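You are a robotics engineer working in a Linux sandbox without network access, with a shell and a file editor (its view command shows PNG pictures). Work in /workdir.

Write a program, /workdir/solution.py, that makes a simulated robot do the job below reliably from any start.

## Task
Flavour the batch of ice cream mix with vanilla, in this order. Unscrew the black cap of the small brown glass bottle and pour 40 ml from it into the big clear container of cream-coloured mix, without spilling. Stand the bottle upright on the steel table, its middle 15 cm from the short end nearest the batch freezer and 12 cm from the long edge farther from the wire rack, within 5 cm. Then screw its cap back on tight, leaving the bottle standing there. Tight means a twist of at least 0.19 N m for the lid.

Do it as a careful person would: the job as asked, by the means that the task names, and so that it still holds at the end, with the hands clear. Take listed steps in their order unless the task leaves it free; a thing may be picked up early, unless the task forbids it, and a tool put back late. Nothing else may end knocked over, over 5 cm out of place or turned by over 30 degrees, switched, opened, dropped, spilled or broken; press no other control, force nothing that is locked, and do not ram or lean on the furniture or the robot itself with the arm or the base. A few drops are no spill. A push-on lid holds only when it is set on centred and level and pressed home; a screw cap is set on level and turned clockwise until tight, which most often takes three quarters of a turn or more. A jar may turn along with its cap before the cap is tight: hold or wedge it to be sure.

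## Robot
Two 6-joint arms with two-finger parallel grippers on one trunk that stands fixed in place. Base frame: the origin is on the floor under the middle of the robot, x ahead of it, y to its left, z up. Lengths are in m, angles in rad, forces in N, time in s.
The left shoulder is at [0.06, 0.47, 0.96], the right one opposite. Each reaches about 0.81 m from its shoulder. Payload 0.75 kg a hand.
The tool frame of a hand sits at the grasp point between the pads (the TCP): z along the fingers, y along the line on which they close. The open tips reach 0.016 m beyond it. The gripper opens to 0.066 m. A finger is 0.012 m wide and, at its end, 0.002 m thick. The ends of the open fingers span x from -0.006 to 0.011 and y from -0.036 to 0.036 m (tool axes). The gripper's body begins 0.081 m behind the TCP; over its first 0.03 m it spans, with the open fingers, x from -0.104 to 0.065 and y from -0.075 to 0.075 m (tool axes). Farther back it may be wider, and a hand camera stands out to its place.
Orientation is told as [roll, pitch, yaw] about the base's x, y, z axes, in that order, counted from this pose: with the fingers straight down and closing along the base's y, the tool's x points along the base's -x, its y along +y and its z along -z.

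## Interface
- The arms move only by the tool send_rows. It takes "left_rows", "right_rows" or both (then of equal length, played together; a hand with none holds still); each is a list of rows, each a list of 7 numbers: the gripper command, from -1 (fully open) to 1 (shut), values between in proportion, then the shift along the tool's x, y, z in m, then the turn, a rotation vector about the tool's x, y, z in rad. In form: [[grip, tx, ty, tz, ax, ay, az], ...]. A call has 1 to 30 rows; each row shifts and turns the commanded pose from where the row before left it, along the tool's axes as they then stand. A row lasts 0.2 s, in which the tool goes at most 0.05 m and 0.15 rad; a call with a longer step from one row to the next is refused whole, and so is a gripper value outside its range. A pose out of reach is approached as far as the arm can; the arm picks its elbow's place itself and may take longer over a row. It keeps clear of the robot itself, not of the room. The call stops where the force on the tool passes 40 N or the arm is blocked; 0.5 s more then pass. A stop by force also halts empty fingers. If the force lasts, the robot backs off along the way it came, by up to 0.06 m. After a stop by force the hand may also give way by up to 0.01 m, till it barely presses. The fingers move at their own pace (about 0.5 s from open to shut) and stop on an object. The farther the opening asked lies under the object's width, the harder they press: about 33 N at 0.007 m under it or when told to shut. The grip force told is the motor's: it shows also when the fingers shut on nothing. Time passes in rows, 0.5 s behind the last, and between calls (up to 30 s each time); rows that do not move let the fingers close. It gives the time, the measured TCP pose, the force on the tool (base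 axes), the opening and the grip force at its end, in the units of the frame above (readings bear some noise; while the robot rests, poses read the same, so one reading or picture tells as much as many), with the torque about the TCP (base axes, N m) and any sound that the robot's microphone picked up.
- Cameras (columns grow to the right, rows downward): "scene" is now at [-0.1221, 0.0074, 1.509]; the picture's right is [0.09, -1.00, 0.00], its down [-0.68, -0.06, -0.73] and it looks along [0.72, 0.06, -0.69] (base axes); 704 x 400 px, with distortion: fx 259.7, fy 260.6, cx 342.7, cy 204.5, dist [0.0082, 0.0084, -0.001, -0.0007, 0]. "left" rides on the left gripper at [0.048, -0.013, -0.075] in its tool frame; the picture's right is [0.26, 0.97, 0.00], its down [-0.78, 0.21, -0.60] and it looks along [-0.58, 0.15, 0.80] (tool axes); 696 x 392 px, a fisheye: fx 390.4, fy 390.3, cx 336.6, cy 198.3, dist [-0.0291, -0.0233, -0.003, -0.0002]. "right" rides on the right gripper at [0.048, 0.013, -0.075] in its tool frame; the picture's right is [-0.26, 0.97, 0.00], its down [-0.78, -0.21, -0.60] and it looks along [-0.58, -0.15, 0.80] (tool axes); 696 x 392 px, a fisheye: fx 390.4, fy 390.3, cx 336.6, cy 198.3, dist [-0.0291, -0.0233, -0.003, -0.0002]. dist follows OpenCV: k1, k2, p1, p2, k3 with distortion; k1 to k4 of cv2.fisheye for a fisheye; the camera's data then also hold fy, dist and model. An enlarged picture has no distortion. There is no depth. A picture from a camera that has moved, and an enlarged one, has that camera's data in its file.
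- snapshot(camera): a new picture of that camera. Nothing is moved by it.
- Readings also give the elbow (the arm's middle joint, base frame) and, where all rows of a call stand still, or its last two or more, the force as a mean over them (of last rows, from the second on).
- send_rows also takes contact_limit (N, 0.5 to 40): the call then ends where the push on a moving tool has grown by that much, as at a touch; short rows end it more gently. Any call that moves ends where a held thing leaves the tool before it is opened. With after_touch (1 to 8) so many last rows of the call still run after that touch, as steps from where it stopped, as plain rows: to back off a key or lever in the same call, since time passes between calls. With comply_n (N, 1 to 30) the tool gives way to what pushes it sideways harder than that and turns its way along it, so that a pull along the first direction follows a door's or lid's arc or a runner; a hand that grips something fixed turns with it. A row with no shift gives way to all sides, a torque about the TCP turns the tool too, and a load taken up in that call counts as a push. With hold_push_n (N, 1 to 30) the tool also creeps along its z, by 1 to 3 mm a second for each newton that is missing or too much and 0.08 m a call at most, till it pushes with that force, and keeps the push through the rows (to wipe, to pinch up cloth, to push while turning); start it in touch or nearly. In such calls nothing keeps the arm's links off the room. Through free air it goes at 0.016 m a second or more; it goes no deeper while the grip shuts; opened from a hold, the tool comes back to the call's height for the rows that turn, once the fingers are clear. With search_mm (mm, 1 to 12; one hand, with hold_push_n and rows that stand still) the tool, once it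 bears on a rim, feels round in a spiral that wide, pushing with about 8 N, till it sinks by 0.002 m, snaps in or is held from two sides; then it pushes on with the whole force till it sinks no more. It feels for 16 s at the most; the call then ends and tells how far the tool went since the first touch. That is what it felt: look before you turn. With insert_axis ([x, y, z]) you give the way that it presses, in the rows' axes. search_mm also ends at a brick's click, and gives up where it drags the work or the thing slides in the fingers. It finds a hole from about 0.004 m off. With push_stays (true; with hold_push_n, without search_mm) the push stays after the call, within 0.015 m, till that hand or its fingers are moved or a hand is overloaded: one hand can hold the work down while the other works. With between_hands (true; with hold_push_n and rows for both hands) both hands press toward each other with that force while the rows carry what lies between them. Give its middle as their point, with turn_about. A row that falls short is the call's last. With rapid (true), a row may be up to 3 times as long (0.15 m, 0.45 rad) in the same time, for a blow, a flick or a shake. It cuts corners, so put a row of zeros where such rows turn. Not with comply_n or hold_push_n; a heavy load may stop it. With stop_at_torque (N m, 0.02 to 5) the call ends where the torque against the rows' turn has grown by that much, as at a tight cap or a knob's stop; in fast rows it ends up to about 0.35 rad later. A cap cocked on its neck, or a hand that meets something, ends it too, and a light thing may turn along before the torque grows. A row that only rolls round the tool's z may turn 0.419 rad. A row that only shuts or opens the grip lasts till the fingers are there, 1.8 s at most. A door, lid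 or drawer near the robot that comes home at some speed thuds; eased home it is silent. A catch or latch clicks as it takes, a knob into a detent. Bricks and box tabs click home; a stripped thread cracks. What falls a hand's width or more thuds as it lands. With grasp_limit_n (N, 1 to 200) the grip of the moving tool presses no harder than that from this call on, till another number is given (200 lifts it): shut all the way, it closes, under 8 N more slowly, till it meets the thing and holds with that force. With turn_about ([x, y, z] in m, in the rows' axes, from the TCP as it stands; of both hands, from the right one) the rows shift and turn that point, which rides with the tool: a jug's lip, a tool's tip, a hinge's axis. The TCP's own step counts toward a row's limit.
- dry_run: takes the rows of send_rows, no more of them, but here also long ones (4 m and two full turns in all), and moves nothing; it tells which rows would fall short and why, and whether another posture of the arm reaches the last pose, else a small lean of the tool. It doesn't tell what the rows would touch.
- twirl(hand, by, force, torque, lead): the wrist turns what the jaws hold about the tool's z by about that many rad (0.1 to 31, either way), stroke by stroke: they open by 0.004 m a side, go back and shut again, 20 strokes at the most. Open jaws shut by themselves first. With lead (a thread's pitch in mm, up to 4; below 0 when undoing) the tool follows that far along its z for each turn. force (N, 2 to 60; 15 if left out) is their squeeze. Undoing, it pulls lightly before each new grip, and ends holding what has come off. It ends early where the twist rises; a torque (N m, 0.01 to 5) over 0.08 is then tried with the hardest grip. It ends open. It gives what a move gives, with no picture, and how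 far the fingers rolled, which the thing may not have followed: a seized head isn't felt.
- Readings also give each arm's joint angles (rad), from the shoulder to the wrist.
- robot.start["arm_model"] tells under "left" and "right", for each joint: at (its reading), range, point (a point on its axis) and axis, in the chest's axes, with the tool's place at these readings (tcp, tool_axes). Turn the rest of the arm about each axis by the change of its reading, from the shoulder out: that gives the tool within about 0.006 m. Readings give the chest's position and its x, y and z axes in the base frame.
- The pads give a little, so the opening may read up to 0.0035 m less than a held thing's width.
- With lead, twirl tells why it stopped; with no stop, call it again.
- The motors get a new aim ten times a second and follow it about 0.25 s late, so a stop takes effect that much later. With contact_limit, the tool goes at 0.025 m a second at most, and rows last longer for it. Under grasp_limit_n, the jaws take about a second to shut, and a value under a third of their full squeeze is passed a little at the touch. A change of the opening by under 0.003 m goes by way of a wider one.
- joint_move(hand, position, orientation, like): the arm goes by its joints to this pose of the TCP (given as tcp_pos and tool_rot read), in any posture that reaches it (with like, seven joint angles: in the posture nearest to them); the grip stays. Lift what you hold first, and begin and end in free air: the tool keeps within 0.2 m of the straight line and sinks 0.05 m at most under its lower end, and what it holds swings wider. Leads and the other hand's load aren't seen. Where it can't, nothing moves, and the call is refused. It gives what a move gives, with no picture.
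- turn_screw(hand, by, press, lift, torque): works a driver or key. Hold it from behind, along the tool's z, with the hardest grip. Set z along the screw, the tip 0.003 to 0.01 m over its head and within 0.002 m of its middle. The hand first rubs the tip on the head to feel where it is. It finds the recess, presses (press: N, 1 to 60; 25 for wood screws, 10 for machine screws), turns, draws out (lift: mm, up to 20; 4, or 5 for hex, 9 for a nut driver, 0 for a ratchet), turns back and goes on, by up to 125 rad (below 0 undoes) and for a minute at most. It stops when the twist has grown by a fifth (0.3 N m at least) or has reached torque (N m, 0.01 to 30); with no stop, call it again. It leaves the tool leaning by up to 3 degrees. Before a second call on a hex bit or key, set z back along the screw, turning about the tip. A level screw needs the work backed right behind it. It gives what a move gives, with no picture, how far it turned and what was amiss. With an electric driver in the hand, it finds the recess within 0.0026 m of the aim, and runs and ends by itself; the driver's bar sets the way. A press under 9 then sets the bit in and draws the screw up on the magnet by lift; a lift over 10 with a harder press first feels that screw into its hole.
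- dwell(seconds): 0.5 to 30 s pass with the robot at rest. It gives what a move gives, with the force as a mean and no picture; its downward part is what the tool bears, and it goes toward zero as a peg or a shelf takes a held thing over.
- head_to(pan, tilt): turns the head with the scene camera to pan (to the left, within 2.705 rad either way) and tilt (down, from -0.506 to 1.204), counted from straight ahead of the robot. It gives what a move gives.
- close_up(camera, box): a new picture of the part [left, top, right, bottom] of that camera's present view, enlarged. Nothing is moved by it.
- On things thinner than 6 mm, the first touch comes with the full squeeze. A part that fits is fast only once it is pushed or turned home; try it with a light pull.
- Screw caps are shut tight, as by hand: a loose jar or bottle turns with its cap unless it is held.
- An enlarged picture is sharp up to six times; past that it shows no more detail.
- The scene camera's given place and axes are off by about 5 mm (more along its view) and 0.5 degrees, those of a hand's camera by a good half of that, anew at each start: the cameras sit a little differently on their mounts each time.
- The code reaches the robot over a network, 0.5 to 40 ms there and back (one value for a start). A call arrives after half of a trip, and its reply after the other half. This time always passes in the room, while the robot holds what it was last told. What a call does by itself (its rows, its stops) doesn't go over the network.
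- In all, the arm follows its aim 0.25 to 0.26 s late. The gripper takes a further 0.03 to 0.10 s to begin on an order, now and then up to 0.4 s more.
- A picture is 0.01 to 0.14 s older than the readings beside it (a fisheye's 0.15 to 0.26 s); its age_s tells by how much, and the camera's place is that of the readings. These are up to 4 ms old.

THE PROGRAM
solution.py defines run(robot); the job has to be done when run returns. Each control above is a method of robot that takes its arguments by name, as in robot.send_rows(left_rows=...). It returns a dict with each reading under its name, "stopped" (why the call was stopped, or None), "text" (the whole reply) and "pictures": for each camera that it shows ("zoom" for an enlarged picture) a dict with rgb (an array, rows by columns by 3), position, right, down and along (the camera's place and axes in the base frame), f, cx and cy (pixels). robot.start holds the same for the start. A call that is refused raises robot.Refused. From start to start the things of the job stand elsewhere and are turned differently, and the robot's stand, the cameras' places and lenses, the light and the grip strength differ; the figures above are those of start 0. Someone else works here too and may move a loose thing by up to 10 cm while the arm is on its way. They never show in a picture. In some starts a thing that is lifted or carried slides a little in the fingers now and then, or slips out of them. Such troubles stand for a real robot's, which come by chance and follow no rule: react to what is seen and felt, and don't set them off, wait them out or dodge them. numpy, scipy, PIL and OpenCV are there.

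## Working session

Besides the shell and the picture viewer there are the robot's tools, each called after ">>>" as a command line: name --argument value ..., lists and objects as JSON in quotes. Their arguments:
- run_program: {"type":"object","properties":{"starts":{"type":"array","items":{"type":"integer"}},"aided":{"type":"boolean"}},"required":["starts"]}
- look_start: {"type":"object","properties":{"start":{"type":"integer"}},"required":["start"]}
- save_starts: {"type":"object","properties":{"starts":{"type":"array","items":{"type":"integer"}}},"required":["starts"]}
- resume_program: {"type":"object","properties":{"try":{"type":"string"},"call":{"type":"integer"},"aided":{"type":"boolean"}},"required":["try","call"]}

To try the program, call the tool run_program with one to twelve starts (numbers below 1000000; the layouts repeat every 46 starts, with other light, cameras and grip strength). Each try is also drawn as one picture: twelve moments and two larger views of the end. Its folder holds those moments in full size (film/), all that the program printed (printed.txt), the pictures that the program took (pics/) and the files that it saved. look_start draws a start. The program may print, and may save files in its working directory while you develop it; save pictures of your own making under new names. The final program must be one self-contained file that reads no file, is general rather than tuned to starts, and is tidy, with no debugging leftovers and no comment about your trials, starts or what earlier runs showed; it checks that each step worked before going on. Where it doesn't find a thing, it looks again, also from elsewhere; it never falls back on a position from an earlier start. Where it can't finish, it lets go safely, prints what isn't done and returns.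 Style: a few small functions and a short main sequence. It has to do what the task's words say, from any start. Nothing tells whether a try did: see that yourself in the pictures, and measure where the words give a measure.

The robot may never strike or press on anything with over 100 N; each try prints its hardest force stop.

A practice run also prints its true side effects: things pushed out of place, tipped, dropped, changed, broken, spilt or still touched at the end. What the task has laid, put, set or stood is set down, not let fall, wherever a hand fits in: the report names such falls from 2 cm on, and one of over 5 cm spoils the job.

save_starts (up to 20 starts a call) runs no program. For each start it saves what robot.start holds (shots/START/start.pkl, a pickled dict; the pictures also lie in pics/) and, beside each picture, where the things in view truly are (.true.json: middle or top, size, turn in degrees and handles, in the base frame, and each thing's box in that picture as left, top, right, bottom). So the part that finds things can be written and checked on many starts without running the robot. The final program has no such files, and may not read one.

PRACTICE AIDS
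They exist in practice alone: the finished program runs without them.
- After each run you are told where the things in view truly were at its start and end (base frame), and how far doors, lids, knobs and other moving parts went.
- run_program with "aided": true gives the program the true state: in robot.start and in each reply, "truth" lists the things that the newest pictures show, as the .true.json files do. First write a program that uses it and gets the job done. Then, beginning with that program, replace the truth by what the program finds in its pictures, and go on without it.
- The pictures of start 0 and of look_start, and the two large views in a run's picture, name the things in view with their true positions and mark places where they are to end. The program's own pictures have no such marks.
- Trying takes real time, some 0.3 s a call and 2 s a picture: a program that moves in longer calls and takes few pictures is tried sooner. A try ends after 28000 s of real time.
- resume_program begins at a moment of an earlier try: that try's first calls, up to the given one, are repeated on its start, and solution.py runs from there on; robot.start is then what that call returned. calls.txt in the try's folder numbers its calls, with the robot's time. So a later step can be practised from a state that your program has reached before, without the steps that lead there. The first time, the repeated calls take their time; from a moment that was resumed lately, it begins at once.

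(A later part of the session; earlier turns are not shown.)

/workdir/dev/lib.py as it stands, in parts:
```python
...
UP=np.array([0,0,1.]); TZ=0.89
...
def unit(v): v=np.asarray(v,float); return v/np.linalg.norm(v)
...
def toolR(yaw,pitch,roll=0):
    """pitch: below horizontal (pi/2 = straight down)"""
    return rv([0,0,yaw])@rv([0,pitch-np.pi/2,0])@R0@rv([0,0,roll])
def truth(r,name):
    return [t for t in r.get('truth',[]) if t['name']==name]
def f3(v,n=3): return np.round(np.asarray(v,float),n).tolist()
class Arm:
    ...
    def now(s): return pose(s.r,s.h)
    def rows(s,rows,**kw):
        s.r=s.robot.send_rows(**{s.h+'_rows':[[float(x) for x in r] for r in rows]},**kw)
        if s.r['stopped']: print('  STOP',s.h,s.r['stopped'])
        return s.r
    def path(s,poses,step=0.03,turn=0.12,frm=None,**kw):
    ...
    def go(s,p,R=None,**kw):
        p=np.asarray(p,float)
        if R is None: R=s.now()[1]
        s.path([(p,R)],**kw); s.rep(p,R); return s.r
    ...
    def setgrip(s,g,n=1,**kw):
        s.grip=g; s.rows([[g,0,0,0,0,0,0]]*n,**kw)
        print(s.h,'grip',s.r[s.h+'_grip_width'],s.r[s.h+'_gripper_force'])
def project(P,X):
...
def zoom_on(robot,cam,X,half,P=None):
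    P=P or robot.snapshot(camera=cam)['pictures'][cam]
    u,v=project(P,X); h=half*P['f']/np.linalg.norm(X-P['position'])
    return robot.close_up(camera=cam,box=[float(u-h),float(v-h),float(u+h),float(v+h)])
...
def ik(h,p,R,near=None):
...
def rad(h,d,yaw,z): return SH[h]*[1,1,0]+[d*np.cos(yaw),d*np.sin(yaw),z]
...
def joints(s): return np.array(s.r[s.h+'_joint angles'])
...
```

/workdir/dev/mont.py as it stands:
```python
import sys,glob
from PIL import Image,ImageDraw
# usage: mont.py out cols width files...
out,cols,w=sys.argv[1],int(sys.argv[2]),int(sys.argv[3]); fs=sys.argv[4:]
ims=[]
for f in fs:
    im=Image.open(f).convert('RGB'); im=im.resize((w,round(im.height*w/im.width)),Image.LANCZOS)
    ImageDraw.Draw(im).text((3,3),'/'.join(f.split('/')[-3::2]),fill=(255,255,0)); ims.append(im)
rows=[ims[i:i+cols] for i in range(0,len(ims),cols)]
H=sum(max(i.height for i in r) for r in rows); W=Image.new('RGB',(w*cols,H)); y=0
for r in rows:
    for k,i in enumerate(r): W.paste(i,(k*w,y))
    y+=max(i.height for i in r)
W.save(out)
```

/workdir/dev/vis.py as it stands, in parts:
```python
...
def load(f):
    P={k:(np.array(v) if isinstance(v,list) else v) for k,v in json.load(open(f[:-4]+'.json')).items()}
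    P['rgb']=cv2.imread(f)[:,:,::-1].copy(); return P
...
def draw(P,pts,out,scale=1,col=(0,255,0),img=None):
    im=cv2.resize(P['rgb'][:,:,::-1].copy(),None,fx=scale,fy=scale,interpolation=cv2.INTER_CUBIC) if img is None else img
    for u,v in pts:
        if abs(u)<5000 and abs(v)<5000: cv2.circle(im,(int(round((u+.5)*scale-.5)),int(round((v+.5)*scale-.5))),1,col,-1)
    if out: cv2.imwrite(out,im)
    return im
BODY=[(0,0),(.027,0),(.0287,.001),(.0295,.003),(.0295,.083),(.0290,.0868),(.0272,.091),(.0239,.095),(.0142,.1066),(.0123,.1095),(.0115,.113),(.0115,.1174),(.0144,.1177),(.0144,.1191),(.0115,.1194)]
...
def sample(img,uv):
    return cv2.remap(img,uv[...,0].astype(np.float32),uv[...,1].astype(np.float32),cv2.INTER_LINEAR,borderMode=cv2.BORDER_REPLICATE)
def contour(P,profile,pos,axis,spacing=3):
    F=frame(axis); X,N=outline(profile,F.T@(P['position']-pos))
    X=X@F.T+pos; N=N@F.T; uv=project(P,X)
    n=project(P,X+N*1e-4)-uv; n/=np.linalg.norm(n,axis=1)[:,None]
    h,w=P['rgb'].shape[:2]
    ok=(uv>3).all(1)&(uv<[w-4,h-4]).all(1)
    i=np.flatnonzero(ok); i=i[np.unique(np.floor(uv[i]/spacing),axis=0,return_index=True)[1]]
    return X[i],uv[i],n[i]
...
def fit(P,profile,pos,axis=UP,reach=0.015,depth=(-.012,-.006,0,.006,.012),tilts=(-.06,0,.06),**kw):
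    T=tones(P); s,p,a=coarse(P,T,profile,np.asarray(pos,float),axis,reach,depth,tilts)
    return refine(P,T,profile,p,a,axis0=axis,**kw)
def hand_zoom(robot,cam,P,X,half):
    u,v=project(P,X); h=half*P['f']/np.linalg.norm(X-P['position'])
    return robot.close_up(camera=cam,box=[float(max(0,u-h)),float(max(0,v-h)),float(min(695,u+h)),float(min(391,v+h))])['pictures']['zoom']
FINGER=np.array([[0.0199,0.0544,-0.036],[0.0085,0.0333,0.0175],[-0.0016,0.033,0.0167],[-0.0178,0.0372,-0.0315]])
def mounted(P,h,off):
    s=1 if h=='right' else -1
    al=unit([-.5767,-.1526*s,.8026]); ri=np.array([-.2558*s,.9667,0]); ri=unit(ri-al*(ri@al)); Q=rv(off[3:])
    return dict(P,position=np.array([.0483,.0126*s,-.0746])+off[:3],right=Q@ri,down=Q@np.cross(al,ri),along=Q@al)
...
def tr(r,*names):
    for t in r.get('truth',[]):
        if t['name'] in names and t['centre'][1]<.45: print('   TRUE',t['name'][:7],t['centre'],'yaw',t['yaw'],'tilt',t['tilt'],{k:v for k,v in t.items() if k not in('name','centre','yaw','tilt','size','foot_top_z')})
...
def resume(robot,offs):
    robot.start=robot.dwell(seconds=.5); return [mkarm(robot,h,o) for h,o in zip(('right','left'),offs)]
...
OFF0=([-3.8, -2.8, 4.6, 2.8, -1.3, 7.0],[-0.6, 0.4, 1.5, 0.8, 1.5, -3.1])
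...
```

```bash
cd /workdir; cat > solution.py <<'E'
import sys; sys.path.insert(0,'/workdir/dev')
from vis import *
def show(L,robot,t=True):
    print(f3(L.now()[0],4),'q7',L.joints()[6],'F',L.r['left_contact_force'],'T',L.r['left_wrist_torque'],'w',L.r['left_grip_width'],L.r['stopped'])
    if t: tr(robot.snapshot(camera='scene'),'lid','vanilla extract bottle')
def run(robot):
    R,L=resume(robot,OFF0); R.grip=1; L.grip=1
    R.setgrip(-1,2); p,G=R.now(); R.go(p-unit(G[:,2]*[1,1,0])*.1)
    show(L,robot)
    for i in range(30):
        L.rows([[1,0,0,.002,0,0,0]]*2); show(L,robot,i%3==0)
        if L.r['left_contact_force'][2]>30 or L.r['stopped']: break
    for i in range(5):
        L.rows([[1,0,0,.0004,0,0,.14]]*6,stop_at_torque=.25); show(L,robot)
        if L.r['stopped']: break
    for i in range(14):
        L.rows([[1,0,0,0,0,0,.025]]*3); show(L,robot)
E
```

```text
(no output)
```

>>> resume_program --try "015_start0" --call 81 --aided true

```text
start 0: the program ran to its end; ended at 96 s after 54 calls; force stops 1, the hardest at 40 N; side effects: vanilla extract/cap is still touched; picture: runs/021_start0/film.png
truly, at the start (base frame, m): vanilla extract bottle middle [0.321, 0.051, 0.957], turned -145.0 degrees; clear mix container middle [0.545, -0.095, 1.032], turned 95.0 degrees; big white pail middle [0.45, 0.421, 1.007], turned -20.0 degrees; tall white ice cream tub middle [0.45, 0.421, 1.027], turned -90.0 degrees; white tasting spoon middle [0.471, 0.661, 0.951], turned -50.0 degrees; soap pump middle [0.479, 0.2, 1.066], slid to -0.0 (shut 0.0, open 0.013); white tasting spoon middle [0.48, 0.678, 0.946], turned -58.0 degrees; caramel-stained tasting spoon middle [0.491, 0.686, 0.943], turned -66.0 degrees; tub of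 tasting spoons middle [0.49, 0.688, 0.946], turned -90.0 degrees; lilac hand soap middle [0.475, 0.203, 0.965], turned 2.0 degrees; lid middle [0.321, 0.051, 1.021], turned -145.0 degrees; lid middle [0.745, 0.528, 1.183], turned -80.0 degrees
truly, at the end (base frame, m): vanilla extract bottle middle [0.324, 0.043, 0.959], turned 167.0 degrees; clear mix container middle [0.545, -0.095, 1.032], turned 95.0 degrees; lid middle [0.32, 0.045, 1.023], turned -66.0 degrees; soap pump middle [0.479, 0.2, 1.066], slid to -0.0 (shut 0.0, open 0.013); lilac hand soap middle [0.475, 0.203, 0.965], turned 2.0 degrees; big white pail middle [0.45, 0.421, 1.007], turned -20.0 degrees; tall white ice cream tub middle [0.45, 0.421, 1.027], turned -90.0 degrees
truly, parts that move: soap pump slides from 0 (shut) to 13 (open) mm: -0 at the start, -0 to -0 on the way, -0 at the end
aw -154.0 tilt 1 {}
   TRUE lid [0.323, 0.044, 1.022] yaw -13.0 tilt 1 {}
[0.3254, 0.0514, 1.0193] q7 -0.674 F [-3.0, 3.8, -2.8] T [-0.3, 0.05, 0.02] w 0.0269 None
   TRUE vanilla [0.324, 0.044, 0.958] yaw -158.0 tilt 1 {}
   TRUE lid [0.322, 0.044, 1.022] yaw -18.0 tilt 1 {}
[0.3254, 0.0514, 1.0194] q7 -0.745 F [-3.1, 3.7, -2.8] T [-0.24, 0.05, 0.02] w 0.0269 None
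   TRUE vanilla [0.324, 0.044, 0.958] yaw -162.0 tilt 1 {}
   TRUE lid [0.322, 0.044, 1.022] yaw -22.0 tilt 1 {}
[0.3253, 0.0513, 1.0195] q7 -0.822 F [0.7, -1.0, 2.1] T [0.0, 0.24, 0.04] w 0.0269 None
   TRUE vanilla [0.324, 0.044, 0.958] yaw -165.0 tilt 2 {}
   TRUE lid [0.322, 0.044, 1.022] yaw -26.0 tilt 2 {}
[0.3252, 0.0513, 1.0195] q7 -0.894 F [5.7, -10.4, 7.5] T [0.24, 0.38, 0.06] w 0.0269 None
   TRUE vanilla [0.324, 0.044, 0.958] yaw -168.0 tilt 2 {}
   TRUE lid [0.322, 0.044, 1.022] yaw -31.0 tilt 2 {}
[0.325, 0.0513, 1.0195] q7 -0.976 F [2.9, -5.1, 3.0] T [-0.05, 0.16, 0.05] w 0.0269 None
   TRUE vanilla [0.324, 0.044, 0.958] yaw -169.0 tilt 2 {}
   TRUE lid [0.321, 0.044, 1.022] yaw -35.0 tilt 2 {}
[0.325, 0.0513, 1.0195] q7 -1.045 F [-0.3, -0.6, 1.4] T [0.01, 0.3, 0.06] w 0.0269 None
   TRUE vanilla [0.324, 0.044, 0.958] yaw -173.0 tilt 2 {}
   TRUE lid [0.321, 0.044, 1.023] yaw -40.0 tilt 3 {}
[0.3248, 0.0511, 1.0196] q7 -1.119 F [0.7, -1.2, 1.2] T [0.0, 0.27, 0.1] w 0.0269 None
   TRUE vanilla [0.324, 0.044, 0.958] yaw -175.0 tilt 3 {}
   TRUE lid [0.321, 0.044, 1.023] yaw -44.0 tilt 3 {}
[0.3246, 0.0511, 1.0196] q7 -1.196 F [-1.1, 0.6, -0.1] T [-0.18, -0.07, 0.09] w 0.0269 None
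   TRUE vanilla [0.324, 0.044, 0.958] yaw -176.0 tilt 3 {}
   TRUE lid [0.32, 0.044, 1.023] yaw -49.0 tilt 3 {}
[0.3245, 0.0516, 1.0197] q7 -1.274 F [-3.3, 3.1, -2.0] T [-0.07, 0.21, 0.07] w 0.0269 None
   TRUE vanilla [0.324, 0.044, 0.959] yaw 179.0 tilt 3 {}
   TRUE lid [0.32, 0.045, 1.023] yaw -53.0 tilt 4 {}
[0.3246, 0.0516, 1.0198] q7 -1.344 F [-2.5, 3.3, -1.7] T [-0.08, 0.13, 0.07] w 0.0269 None
   TRUE vanilla [0.324, 0.044, 0.959] yaw 175.0 tilt 4 {}
   TRUE lid [0.32, 0.045, 1.023] yaw -57.0 tilt 4 {}
[0.3247, 0.0516, 1.0198] q7 -1.422 F [-4.0, 4.2, -1.8] T [-0.11, 0.14, 0.02] w 0.0269 None
   TRUE vanilla [0.324, 0.044, 0.959] yaw 171.0 tilt 4 {}
   TRUE lid [0.32, 0.045, 1.023] yaw -62.0 tilt 4 {}
[0.3248, 0.0516, 1.0199] q7 -1.494 F [-3.4, 3.8, -1.1] T [-0.09, 0.15, 0.03] w 0.0269 None
   TRUE vanilla [0.324, 0.043, 0.959] yaw 167.0 tilt 4 {}
   TRUE lid [0.32, 0.045, 1.023] yaw -66.0 tilt 4 {}
```

```bash
cd /workdir; cat $(./last)/printed.txt | head -60
```

```text
right grip 0.0659 0.0
right t 61.4 at [0.2766, -0.0334, 0.9509] err mm [0.8, 3.3, -4.0] deg [-0.6, 0.4, 0.1] q [1.112, 0.211, 0.0, 2.323, 0.002, -0.745, 0.005] F [5.7, 11.7, -7.1] w 0.0659
[0.3252, 0.053, 1.0389] q7 2.889 F [1.4, -1.0, 5.9] T [0.16, 0.0, 0.0] w 0.0269 None
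   TRUE vanilla [0.321, 0.048, 0.957] yaw -145.0 tilt 0 {}
   TRUE lid [0.322, 0.05, 1.036] yaw -172.0 tilt 3 {}
[0.3248, 0.0533, 1.0346] q7 2.89 F [4.8, -5.7, 7.6] T [0.35, 0.16, 0.04] w 0.0269 None
   TRUE vanilla [0.321, 0.048, 0.957] yaw -145.0 tilt 0 {}
   TRUE lid [0.322, 0.05, 1.033] yaw -172.0 tilt 3 {}
[0.3253, 0.0522, 1.0336] q7 2.89 F [10.0, -15.3, 17.9] T [0.26, 0.21, -0.01] w 0.0269 None
[0.3248, 0.0531, 1.0284] q7 2.89 F [3.2, -4.4, 7.4] T [0.32, 0.18, -0.02] w 0.0269 None
[0.325, 0.0519, 1.0258] q7 2.89 F [9.7, -16.1, 18.3] T [0.45, 0.06, 0.0] w 0.0269 None
   TRUE vanilla [0.321, 0.048, 0.958] yaw -145.0 tilt 0 {}
   TRUE lid [0.321, 0.048, 1.024] yaw -172.0 tilt 1 {}
[0.3247, 0.0516, 1.0257] q7 2.89 F [8.2, -15.8, 20.8] T [0.48, 0.08, 0.01] w 0.0269 None
[0.3247, 0.0516, 1.0254] q7 2.89 F [7.6, -13.7, 23.0] T [0.4, 0.09, 0.0] w 0.0269 None
[0.3246, 0.0515, 1.0252] q7 2.89 F [6.6, -12.1, 23.9] T [0.42, 0.14, 0.0] w 0.0269 None
   TRUE vanilla [0.321, 0.048, 0.958] yaw -144.0 tilt 0 {}
   TRUE lid [0.321, 0.048, 1.024] yaw -172.0 tilt 0 {}
[0.3245, 0.0516, 1.0251] q7 2.89 F [6.8, -13.6, 27.6] T [0.36, 0.2, 0.05] w 0.0269 None
[0.3245, 0.0513, 1.025] q7 2.89 F [7.2, -13.4, 30.0] T [0.34, 0.18, 0.02] w 0.0269 None
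[0.3248, 0.0512, 1.025] q7 2.89 F [7.8, -12.7, 34.4] T [0.28, 0.28, -0.03] w 0.0269 None
   TRUE vanilla [0.321, 0.047, 0.958] yaw -144.0 tilt 0 {}
   TRUE lid [0.321, 0.047, 1.024] yaw -172.0 tilt 0 {}
[0.3232, 0.0514, 1.0235] q7 2.059 F [4.9, -9.3, 31.5] T [0.23, 0.43, 0.05] w 0.027 None
   TRUE vanilla [0.321, 0.047, 0.957] yaw -145.0 tilt 0 {}
   TRUE lid [0.321, 0.047, 1.023] yaw 140.0 tilt 0 {}
[0.3236, 0.0513, 1.0223] q7 1.218 F [-2.6, 1.9, 24.7] T [-0.16, 0.01, 0.08] w 0.0269 None
   TRUE vanilla [0.322, 0.046, 0.957] yaw -147.0 tilt 0 {}
   TRUE lid [0.322, 0.046, 1.023] yaw 91.0 tilt 0 {}
[0.3247, 0.0518, 1.0211] q7 0.38 F [1.0, -1.2, 27.1] T [-0.09, 0.26, 0.08] w 0.0269 None
   TRUE vanilla [0.323, 0.045, 0.958] yaw -147.0 tilt 0 {}
   TRUE lid [0.323, 0.045, 1.022] yaw 43.0 tilt 0 {}
  STOP left stopped in row 6 (left hand): the force on the tool passed its limit at 40 N (the readings are from after the stop); the commanded pose is now the measured one
[0.3258, 0.0518, 1.0191] q7 -0.461 F [5.2, -9.8, 6.1] T [0.26, 0.04, -0.03] w 0.0269 stopped in row 6 (left hand): the force on the tool passed its limit at 40 N (the readings are from after the stop); the commanded pose is now the measured one
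   TRUE vanilla [0.323, 0.045, 0.958] yaw -148.0 tilt 0 {}
   TRUE lid [0.323, 0.045, 1.022] yaw -5.0 tilt 0 {}
[0.3257, 0.052, 1.0192] q7 -0.522 F [-4.6, 7.7, -5.0] T [-0.41, -0.24, 0.07] w 0.0269 None
   TRUE vanilla [0.323, 0.045, 0.958] yaw -152.0 tilt 0 {}
   TRUE lid [0.323, 0.045, 1.022] yaw -9.0 tilt 0 {}
[0.3255, 0.0514, 1.0192] q7 -0.593 F [2.1, -1.1, -0.2] T [-0.17, 0.12, 0.06] w 0.0269 None
   TRUE vanilla [0.324, 0.044, 0.958] yaw -154.0 tilt 1 {}
   TRUE lid [0.323, 0.044, 1.022] yaw -13.0 tilt 1 {}
[0.3254, 0.0514, 1.0193] q7 -0.674 F [-3.0, 3.8, -2.8] T [-0.3, 0.05, 0.02] w 0.0269 None
   TRUE vanilla [0.324, 0.044, 0.958] yaw -158.0 tilt 1 {}
   TRUE lid [0.322, 0.044, 1.022] yaw -18.0 tilt 1 {}
[0.3254, 0.0514, 1.0194] q7 -0.745 F [-3.1, 3.7, -2.8] T [-0.24, 0.05, 0.02] w 0.0269 None
   TRUE vanilla [0.324, 0.044, 0.958] yaw -162.0 tilt 1 {}
   TRUE lid [0.322, 0.044, 1.022] yaw -22.0 tilt 1 {}
[0.3253, 0.0513, 1.0195] q7 -0.822 F [0.7, -1.0, 2.1] T [0.0, 0.24, 0.04] w 0.0269 None
   TRUE vanilla [0.324, 0.044, 0.958] yaw -165.0 tilt 2 {}
   TRUE lid [0.322, 0.044, 1.022] yaw -26.0 tilt 2 {}
[0.3252, 0.0513, 1.0195] q7 -0.894 F [5.7, -10.4, 7.5] T [0.24, 0.38, 0.06] w 0.0269 None
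   TRUE vanilla [0.324, 0.044, 0.958] yaw -168.0 tilt 2 {}
   TRUE lid [0.322, 0.044, 1.022] yaw -31.0 tilt 2 {}
[0.325, 0.0513, 1.0195] q7 -0.976 F [2.9, -5.1, 3.0] T [-0.05, 0.16, 0.05] w 0.0269 None
   TRUE vanilla [0.324, 0.044, 0.958] yaw -169.0 tilt 2 {}
   TRUE lid [0.321, 0.044, 1.022] yaw -35.0 tilt 2 {}
[0.325, 0.0513, 1.0195] q7 -1.045 F [-0.3, -0.6, 1.4] T [0.01, 0.3, 0.06] w 0.0269 None
   TRUE vanilla [0.324, 0.044, 0.958] yaw -173.0 tilt 2 {}
   TRUE lid [0.321, 0.044, 1.023] yaw -40.0 tilt 3 {}
```

```bash
cd /workdir; cat > dev/rect.py <<'E'
import sys; sys.path.insert(0,'/workdir/dev')
from vis import *
ims=[]
for i in map(int,sys.argv[1:]):
    P=pickle.load(open(f'shots/{i}/start.pkl','rb'))['pictures']['scene']
    x,y=np.meshgrid(np.arange(.95,.05,-.003),np.arange(.7,-.8,-.003),indexing='ij')
    im=sample(P['rgb'],project(P,np.stack([x,y,x*0+TZ],-1)))[:,:,::-1].copy()
    cv2.putText(im,str(i),(5,20),0,.7,(0,255,255),2); ims.append(im)
while len(ims)%3: ims.append(ims[0]*0)
cv2.imwrite('pics/rect.png',np.vstack([np.hstack(ims[i:i+3]) for i in range(0,len(ims),3)]))
E
python3 dev/rect.py 0 1 4 5 13 31 21 23 17 26 33 11; python3 - <<'E'
import pickle
s=pickle.load(open('/workdir/shots/0/start.pkl','rb'))
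print([k for k in s]); print({k:v for k,v in s['pictures']['scene'].items() if k!='rgb'})
E
```

```text
['stopped', 'text', 't', 'left_tcp_pos', 'left_tool_rot', 'left_contact_force', 'left_wrist_torque', 'left_grip_width', 'left_gripper_force', 'left_joint angles', 'left_elbow', 'right_tcp_pos', 'right_tool_rot', 'right_contact_force', 'right_wrist_torque', 'right_grip_width', 'right_gripper_force', 'right_joint angles', 'right_elbow', 'chest position', 'chest axes', 'head pan, tilt', 'pictures', 'arm_model']
{'position': array([-0.1221,  0.0074,  1.509 ]), 'right': array([ 0.087 , -0.9962,  0.    ]), 'down': array([-0.6838, -0.0597, -0.7272]), 'along': array([ 0.7245,  0.0632, -0.6864]), 'f': 259.7, 'cx': 342.7, 'cy': 204.5, 'fy': 260.6, 'dist': array([ 0.0082,  0.0084, -0.001 , -0.0007,  0.    ]), 'model': 'radial', 'age_s': 0.038}
```

View /workdir/pics/rect.png

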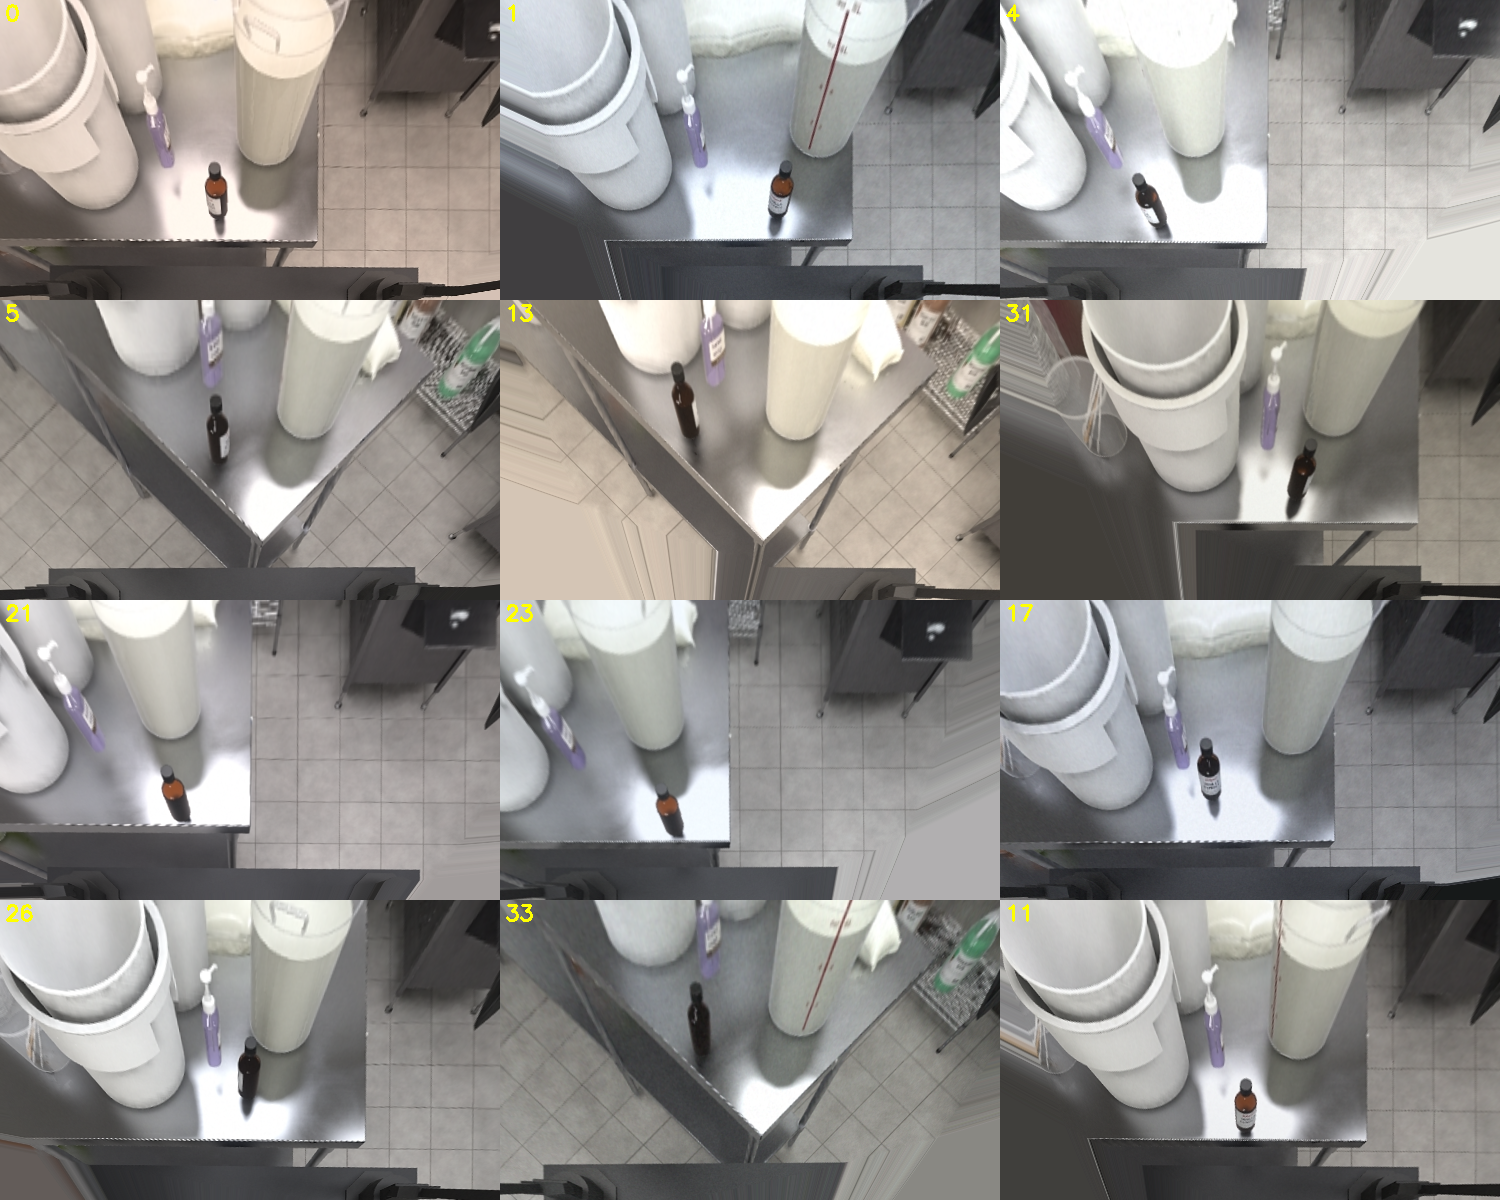

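```bash
cd /workdir; python3 - <<'E'
import pickle,sys
sys.path.insert(0,'dev')
from lib import *
s=pickle.load(open('/workdir/shots/0/start.pkl','rb'))
for h in ('left','right'):
    print(h,s['arm_model'][h])
for d in (.25,.28,.3,.33,.35,.38,.4,.45):
    print(d,[f3(ik('right',rad('right',d,.6,.952),toolR(.6+y,np.radians(12))),2) for y in (0,.6)])
E
ls runs/013_start0/film | head -20
```

```text
left {'at': [-0.00227, -0.33563, 0.0, 1.57429, -0.00175, 1.90101, 0.00227], 'range': [[-3.05433, 3.05433], [-1.81514, 1.22173], [0.0, 0.0], [0.03491, 3.10669], [-3.05433, 3.05433], [-1.8326, 2.19911], [-3.05433, 3.05433]], 'point': [[0.06, 0.47, -0.0481], [0.06, 0.47, 0.0], [0.06, 0.47, 0.0], [0.0174, 0.4699, 0.3029], [0.2065, 0.4703, 0.3681], [0.301, 0.4705, 0.4007], [0.3012, 0.4707, 0.296]], 'axis': [[0.0, 0.0, -1.0], [-0.0022, 1.0, 0.0], [0.0, 0.0, 0.0], [-0.0022, 1.0, 0.0], [-0.9453, -0.0021, -0.3262], [-0.0028, 1.0, 0.0017], [-0.0021, -0.0017, 1.0]], 'slides': [False, False, False, False, False, False, False], 'tcp': [0.3015, 0.4709, 0.201], 'tool_axes': [[-1.0, -0.0058, -0.0029], [-0.0058, 1.0, 0.0017], [0.0029, 0.0017, -1.0]]}
right {'at': [-0.00017, -0.33667, 0.0, 1.58249, 0.0007, 1.89962, 0.00227], 'range': [[-3.05433, 3.05433], [-1.81514, 1.22173], [0.0, 0.0], [0.03491, 3.10669], [-3.05433, 3.05433], [-1.8326, 2.19911], [-3.05433, 3.05433]], 'point': [[0.06, -0.47, -0.048], [0.06, -0.47, 0.0], [0.06, -0.47, 0.0], [0.0171, -0.47, 0.3028], [0.2066, -0.47, 0.3667], [0.3014, -0.4701, 0.3986], [0.301, -0.47, 0.2939]], 'axis': [[0.0, 0.0, 1.0], [0.0002, 1.0, 0.0], [0.0, 0.0, 0.0], [0.0002, 1.0, 0.0], [0.9477, -0.0002, 0.3192], [0.0, 1.0, 0.0006], [-0.004, 0.0006, -1.0]], 'slides': [False, False, False, False, False, False, False], 'tcp': [0.3007, -0.4699, 0.1989], 'tool_axes':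 [[-1.0, 0.003, 0.0032], [0.003, 1.0, 0.0006], [-0.0032, 0.0006, -1.0]]}
0.25 [[0.6, -0.55, 0.0, 3.13, -0.0, -0.8, 0.0], [-0.29, -0.15, 0.0, 2.85, 1.55, 1.35, -2.7]]
0.28 [[0.6, -0.36, 0.0, 3.04, 0.0, -0.9, -0.0], [-0.15, -0.09, 0.0, 2.79, -1.46, -1.29, 0.45]]
0.3 [[0.6, -0.27, 0.0, 2.97, 0.0, -0.92, -0.0], [-0.07, -0.05, 0.0, 2.73, -1.39, -1.25, 0.46]]
0.33 [[0.6, -0.17, 0.0, 2.88, 0.0, -0.93, -0.0], [0.02, 0.01, 0.0, 2.65, -1.32, -1.21, 0.48]]
0.35 [[0.6, -0.11, 0.0, 2.81, 0.0, -0.92, -0.0], [0.07, 0.05, 0.0, 2.59, -1.28, -1.18, 0.49]]
0.38 [[0.6, -0.03, 0.0, 2.71, 0.0, -0.9, -0.0], [0.13, 0.11, 0.0, 2.5, -1.23, -1.14, 0.51]]
0.4 [[0.6, 0.02, 0.0, 2.64, -0.0, -0.88, 0.0], [0.17, 0.15, 0.0, 2.43, -1.21, -1.11, 0.53]]
0.45 [[0.6, 0.13, 0.0, 2.46, 0.0, -0.81, -0.0], [0.24, 0.25, 0.0, 2.26, -1.18, -1.05, 0.59]]
00_0s.png
01_5s.png
02_11s.png
03_11s.png
04_17s.png
05_24s.png
06_24s.png
07_29s.png
08_35s.png
09_35s.png
10_35s.png
11_35s.png
```

```bash
cd /workdir; cat > t3.py <<'E'
import sys; sys.path.insert(0,'/workdir/dev')
from vis import *
OPEN=BODY+[(.0115,.135),(0,.135)]
ims=[]
for n in (171,176,181):
    P=mounted(load(f'runs/018_start0/pics/{n}_right.png'),'right',np.array(OFF0[0])/1000)
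    G=toolR(0,np.radians(12)); ax=G.T@UP; pos=-ax*.062+G.T@np.array([.003,0,0])
    p,a,q=fit(P,OPEN,pos,ax,reach=.004,depth=(-.003,0,.003),tilts=(0,))
    print(f3(G@p*1000,2),f3(np.degrees(G@a),2),q)
    ims.append(draw(P,contour(P,OPEN,p,a,5)[1],None,2))
    if n==171:
        F=np.c_[np.cross(G.T@[0,1,0],a),np.zeros(3),a]; F[:,0]=-unit(F[:,0]); F[:,1]=np.cross(a,F[:,0])
        az,z=np.meshgrid(np.radians(np.arange(-70,70,.25)),np.arange(.1,.04,-.0001))
        X=np.stack([.0275*np.cos(az),.0275*np.sin(az),z],-1)@F.T+p
        im=sample(P['rgb'],project(P,X)); cv2.imwrite('pics/unr.png',np.clip(im[:,:,::-1]*3.,0,255))
cv2.imwrite('pics/f.png',np.vstack(ims[:2]))
for n in (201,204,207):
    P=load(f'runs/017_start0/pics/{n}_zoom.png')
    p,a,q=fit(P,OPEN,np.array([.353,-.099,TZ])); print(f3(p,4),f3(np.degrees(a),2),q)
    c=P['position']-p; F=np.c_[unit(c-a*(a@c)),np.zeros(3),a]; F[:,1]=np.cross(a,F[:,0]); print(F.T@c)
    az,z=np.meshgrid(np.radians(np.arange(-90,90,.25)),np.arange(.1,.06,-.0001))
    X=np.stack([.0275*np.cos(az),.0275*np.sin(az),z],-1)@F.T+p
    ims.append(np.clip(sample(P['rgb'],project(P,X))[:,:,::-1]*2.5,0,255))
cv2.imwrite('pics/unr2.png',np.vstack(ims[3:]))
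E
python3 t3.py; python3 dev/mont.py pics/m.png 3 700 pics/f.png pics/unr.png pics/unr2.png
```

```text
[3.94, -3.32, -58.23] [-1.0, -0.53, 57.28] 0.736
[3.87, -3.31, -58.52] [-0.88, -0.53, 57.29] 0.752
[3.48, -3.43, -57.27] [0.79, -0.14, 57.29] 0.640926640926641
[0.3428, -0.1027, 0.8926] [1.6, 1.12, 57.26] 0.7423469387755102
[ 1.94122807e-01 -7.89426480e-18  5.26789714e-02]
[0.3423, -0.0989, 0.8952] [0.92, -0.57, 57.29] 0.7258064516129032
[1.93757294e-01 2.07337534e-17 8.94443026e-02]
[0.3459, -0.0993, 0.8933] [1.56, 1.45, 57.26] 0.4887005649717514
[2.00461728e-01 3.23641339e-18 1.25073039e-01][ WARN:0@1.365] global loadsave.cpp:1063 imwrite_ Unsupported depth image for selected encoder is fallbacked to CV_8U.
```

View /workdir/pics/m.png

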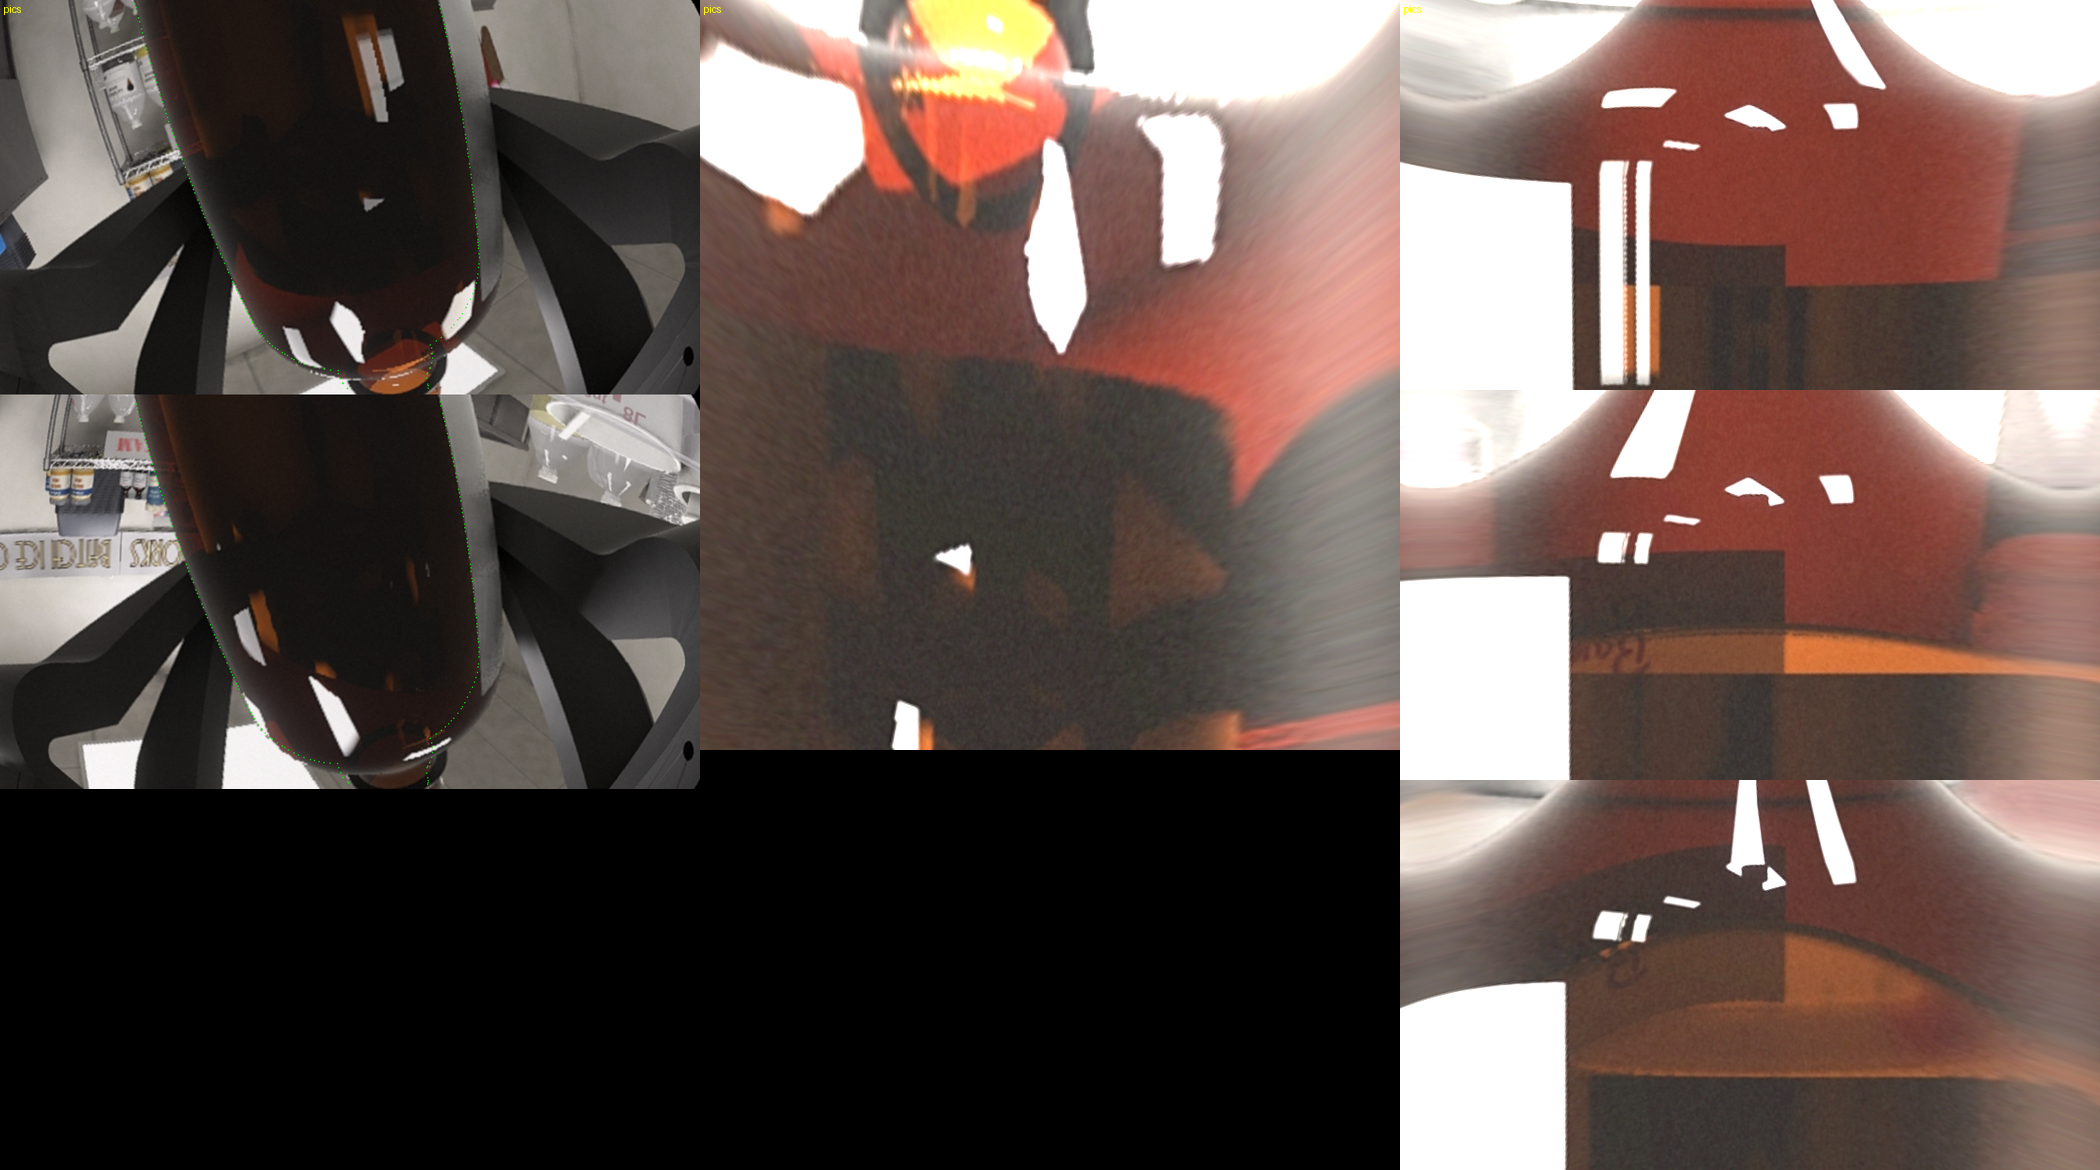

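```bash
cd /workdir; cat > solution.py <<'E'
import sys; sys.path.insert(0,'/workdir/dev')
from vis import *
def run(robot):
    c=np.array(truth(robot.start,'clear mix container')[0]['centre'])
    zoom_on(robot,'scene',c,.19,robot.start['pictures']['scene'])
    robot.close_up(camera='scene',box=[176,100,528,300])
E
```

```text
(no output)
```

>>> run_program --starts '[6,1]' --aided true

```text
start 6: the program ran to its end; ended at 0 s after 2 calls; force stops 0; side effects: none; picture: runs/022_start6/film.png
truly, at the start (base frame, m): vanilla extract bottle middle [0.404, 0.088, 0.957], turned 174.0 degrees; clear mix container middle [0.569, 0.136, 1.032], turned 0.0 degrees; big white pail middle [0.45, 0.571, 1.007], turned -20.0 degrees; soap pump middle [0.479, 0.35, 1.066], slid to -0.0 (shut 0.0, open 0.013); tall white ice cream tub middle [0.45, 0.571, 1.027], turned -90.0 degrees; lilac hand soap middle [0.475, 0.353, 0.965], turned 2.0 degrees; lid middle [0.404, 0.088, 1.021], turned 174.0 degrees; white spatula middle [0.716, 0.471, 1.011], turned -70.0 degrees; white tasting spoon middle [0.471, 0.811, 0.951], turned -50.0 degrees; short white ice cream tub middle [0.7, 0.465, 0.998], turned -90.0 degrees
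truly, at the end (base frame, m): vanilla extract bottle middle [0.404, 0.088, 0.957], turned 174.0 degrees; clear mix container middle [0.569, 0.136, 1.032], turned 0.0 degrees; big white pail middle [0.45, 0.571, 1.007], turned -20.0 degrees; soap pump middle [0.479, 0.35, 1.066], slid to -0.0 (shut 0.0, open 0.013); tall white ice cream tub middle [0.45, 0.571, 1.027], turned -90.0 degrees; lilac hand soap middle [0.475, 0.353, 0.965], turned 2.0 degrees; lid middle [0.404, 0.088, 1.021], turned 174.0 degrees; white spatula middle [0.716, 0.471, 1.011], turned -70.0 degrees; white tasting spoon middle [0.471, 0.811, 0.951], turned -50.0 degrees; short white ice cream tub middle [0.7, 0.465, 0.998], turned -90.0 degrees
truly, parts that move: soap pump slides from 0 (shut) to 13 (open) mm: -0 at the start, -0 to -0 on the way, -0 at the end

start 1: the program ran to its end; ended at 0 s after 2 calls; force stops 0; side effects: none; picture: runs/022_start1/film.png
truly, at the start (base frame, m): vanilla extract bottle middle [0.32, -0.126, 0.957], turned -124.0 degrees; clear mix container middle [0.563, -0.253, 1.032], turned -171.0 degrees; big white pail middle [0.45, 0.321, 1.007], turned -20.0 degrees; tall white ice cream tub middle [0.45, 0.321, 1.027], turned -90.0 degrees; white tasting spoon middle [0.471, 0.561, 0.951], turned -50.0 degrees; white tasting spoon middle [0.48, 0.578, 0.946], turned -58.0 degrees; caramel-stained tasting spoon middle [0.491, 0.586, 0.943], turned -66.0 degrees; tub of tasting spoons middle [0.49, 0.588, 0.946], turned -90.0 degrees; white tasting spoon middle [0.504, 0.589, 0.946], turned -74.0 degrees; white tasting spoon middle [0.524, 0.585, 0.952], turned -81.0 degrees; lid middle [0.32, -0.126, 1.021], turned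 -124.0 degrees; soap pump middle [0.479, 0.1, 1.066], slid to -0.0 (shut 0.0, open 0.013); lid middle [0.745, 0.428, 1.183], turned -80.0 degrees
truly, at the end (base frame, m): vanilla extract bottle middle [0.32, -0.126, 0.957], turned -124.0 degrees; clear mix container middle [0.563, -0.253, 1.032], turned -171.0 degrees; big white pail middle [0.45, 0.321, 1.007], turned -20.0 degrees; tall white ice cream tub middle [0.45, 0.321, 1.027], turned -90.0 degrees; white tasting spoon middle [0.471, 0.561, 0.951], turned -50.0 degrees; white tasting spoon middle [0.48, 0.578, 0.946], turned -58.0 degrees; caramel-stained tasting spoon middle [0.491, 0.586, 0.943], turned -66.0 degrees; tub of tasting spoons middle [0.49, 0.588, 0.946], turned -90.0 degrees; white tasting spoon middle [0.504, 0.589, 0.946], turned -74.0 degrees; white tasting spoon middle [0.524, 0.585, 0.952], turned -81.0 degrees; lid middle [0.32, -0.126, 1.021], turned -124.0 degrees; soap pump middle [0.479, 0.1, 1.066], slid to -0.0 (shut 0.0, open 0.013); lid middle [0.745, 0.428, 1.183], turned -80.0 degrees
truly, parts that move: soap pump slides from 0 (shut) to 13 (open) mm: -0 at the start, -0 to -0 on the way, -0 at the end
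```

```bash
cd /workdir; cat > t3.py <<'E'
import sys,glob; sys.path.insert(0,'/workdir/dev')
from vis import *
TUB=[(0,0),(.083,0),(.088,.005),(.102,.275),(.109,.276),(.109,.284),(0,.284)]
ims=[]
for d,c in (('022_start6',(.569,.136)),('022_start1',(.563,-.253))):
    P=load(sorted(glob.glob(f'runs/{d}/pics/*zoom.png'))[0]); c=np.array([*c,TZ])
    im=draw(P,contour(P,TUB,c,UP,6)[1],None,2)
    a=np.linspace(0,6.28,60)
    draw(P,project(P,c+np.c_[.097*np.cos(a),.097*np.sin(a),a*0+.21]),None,2,(0,0,255),im)
    ims.append(im[:,350:1060])
cv2.imwrite('pics/f.png',np.hstack(ims))
E
python3 t3.py
```

```text
(no output)
```

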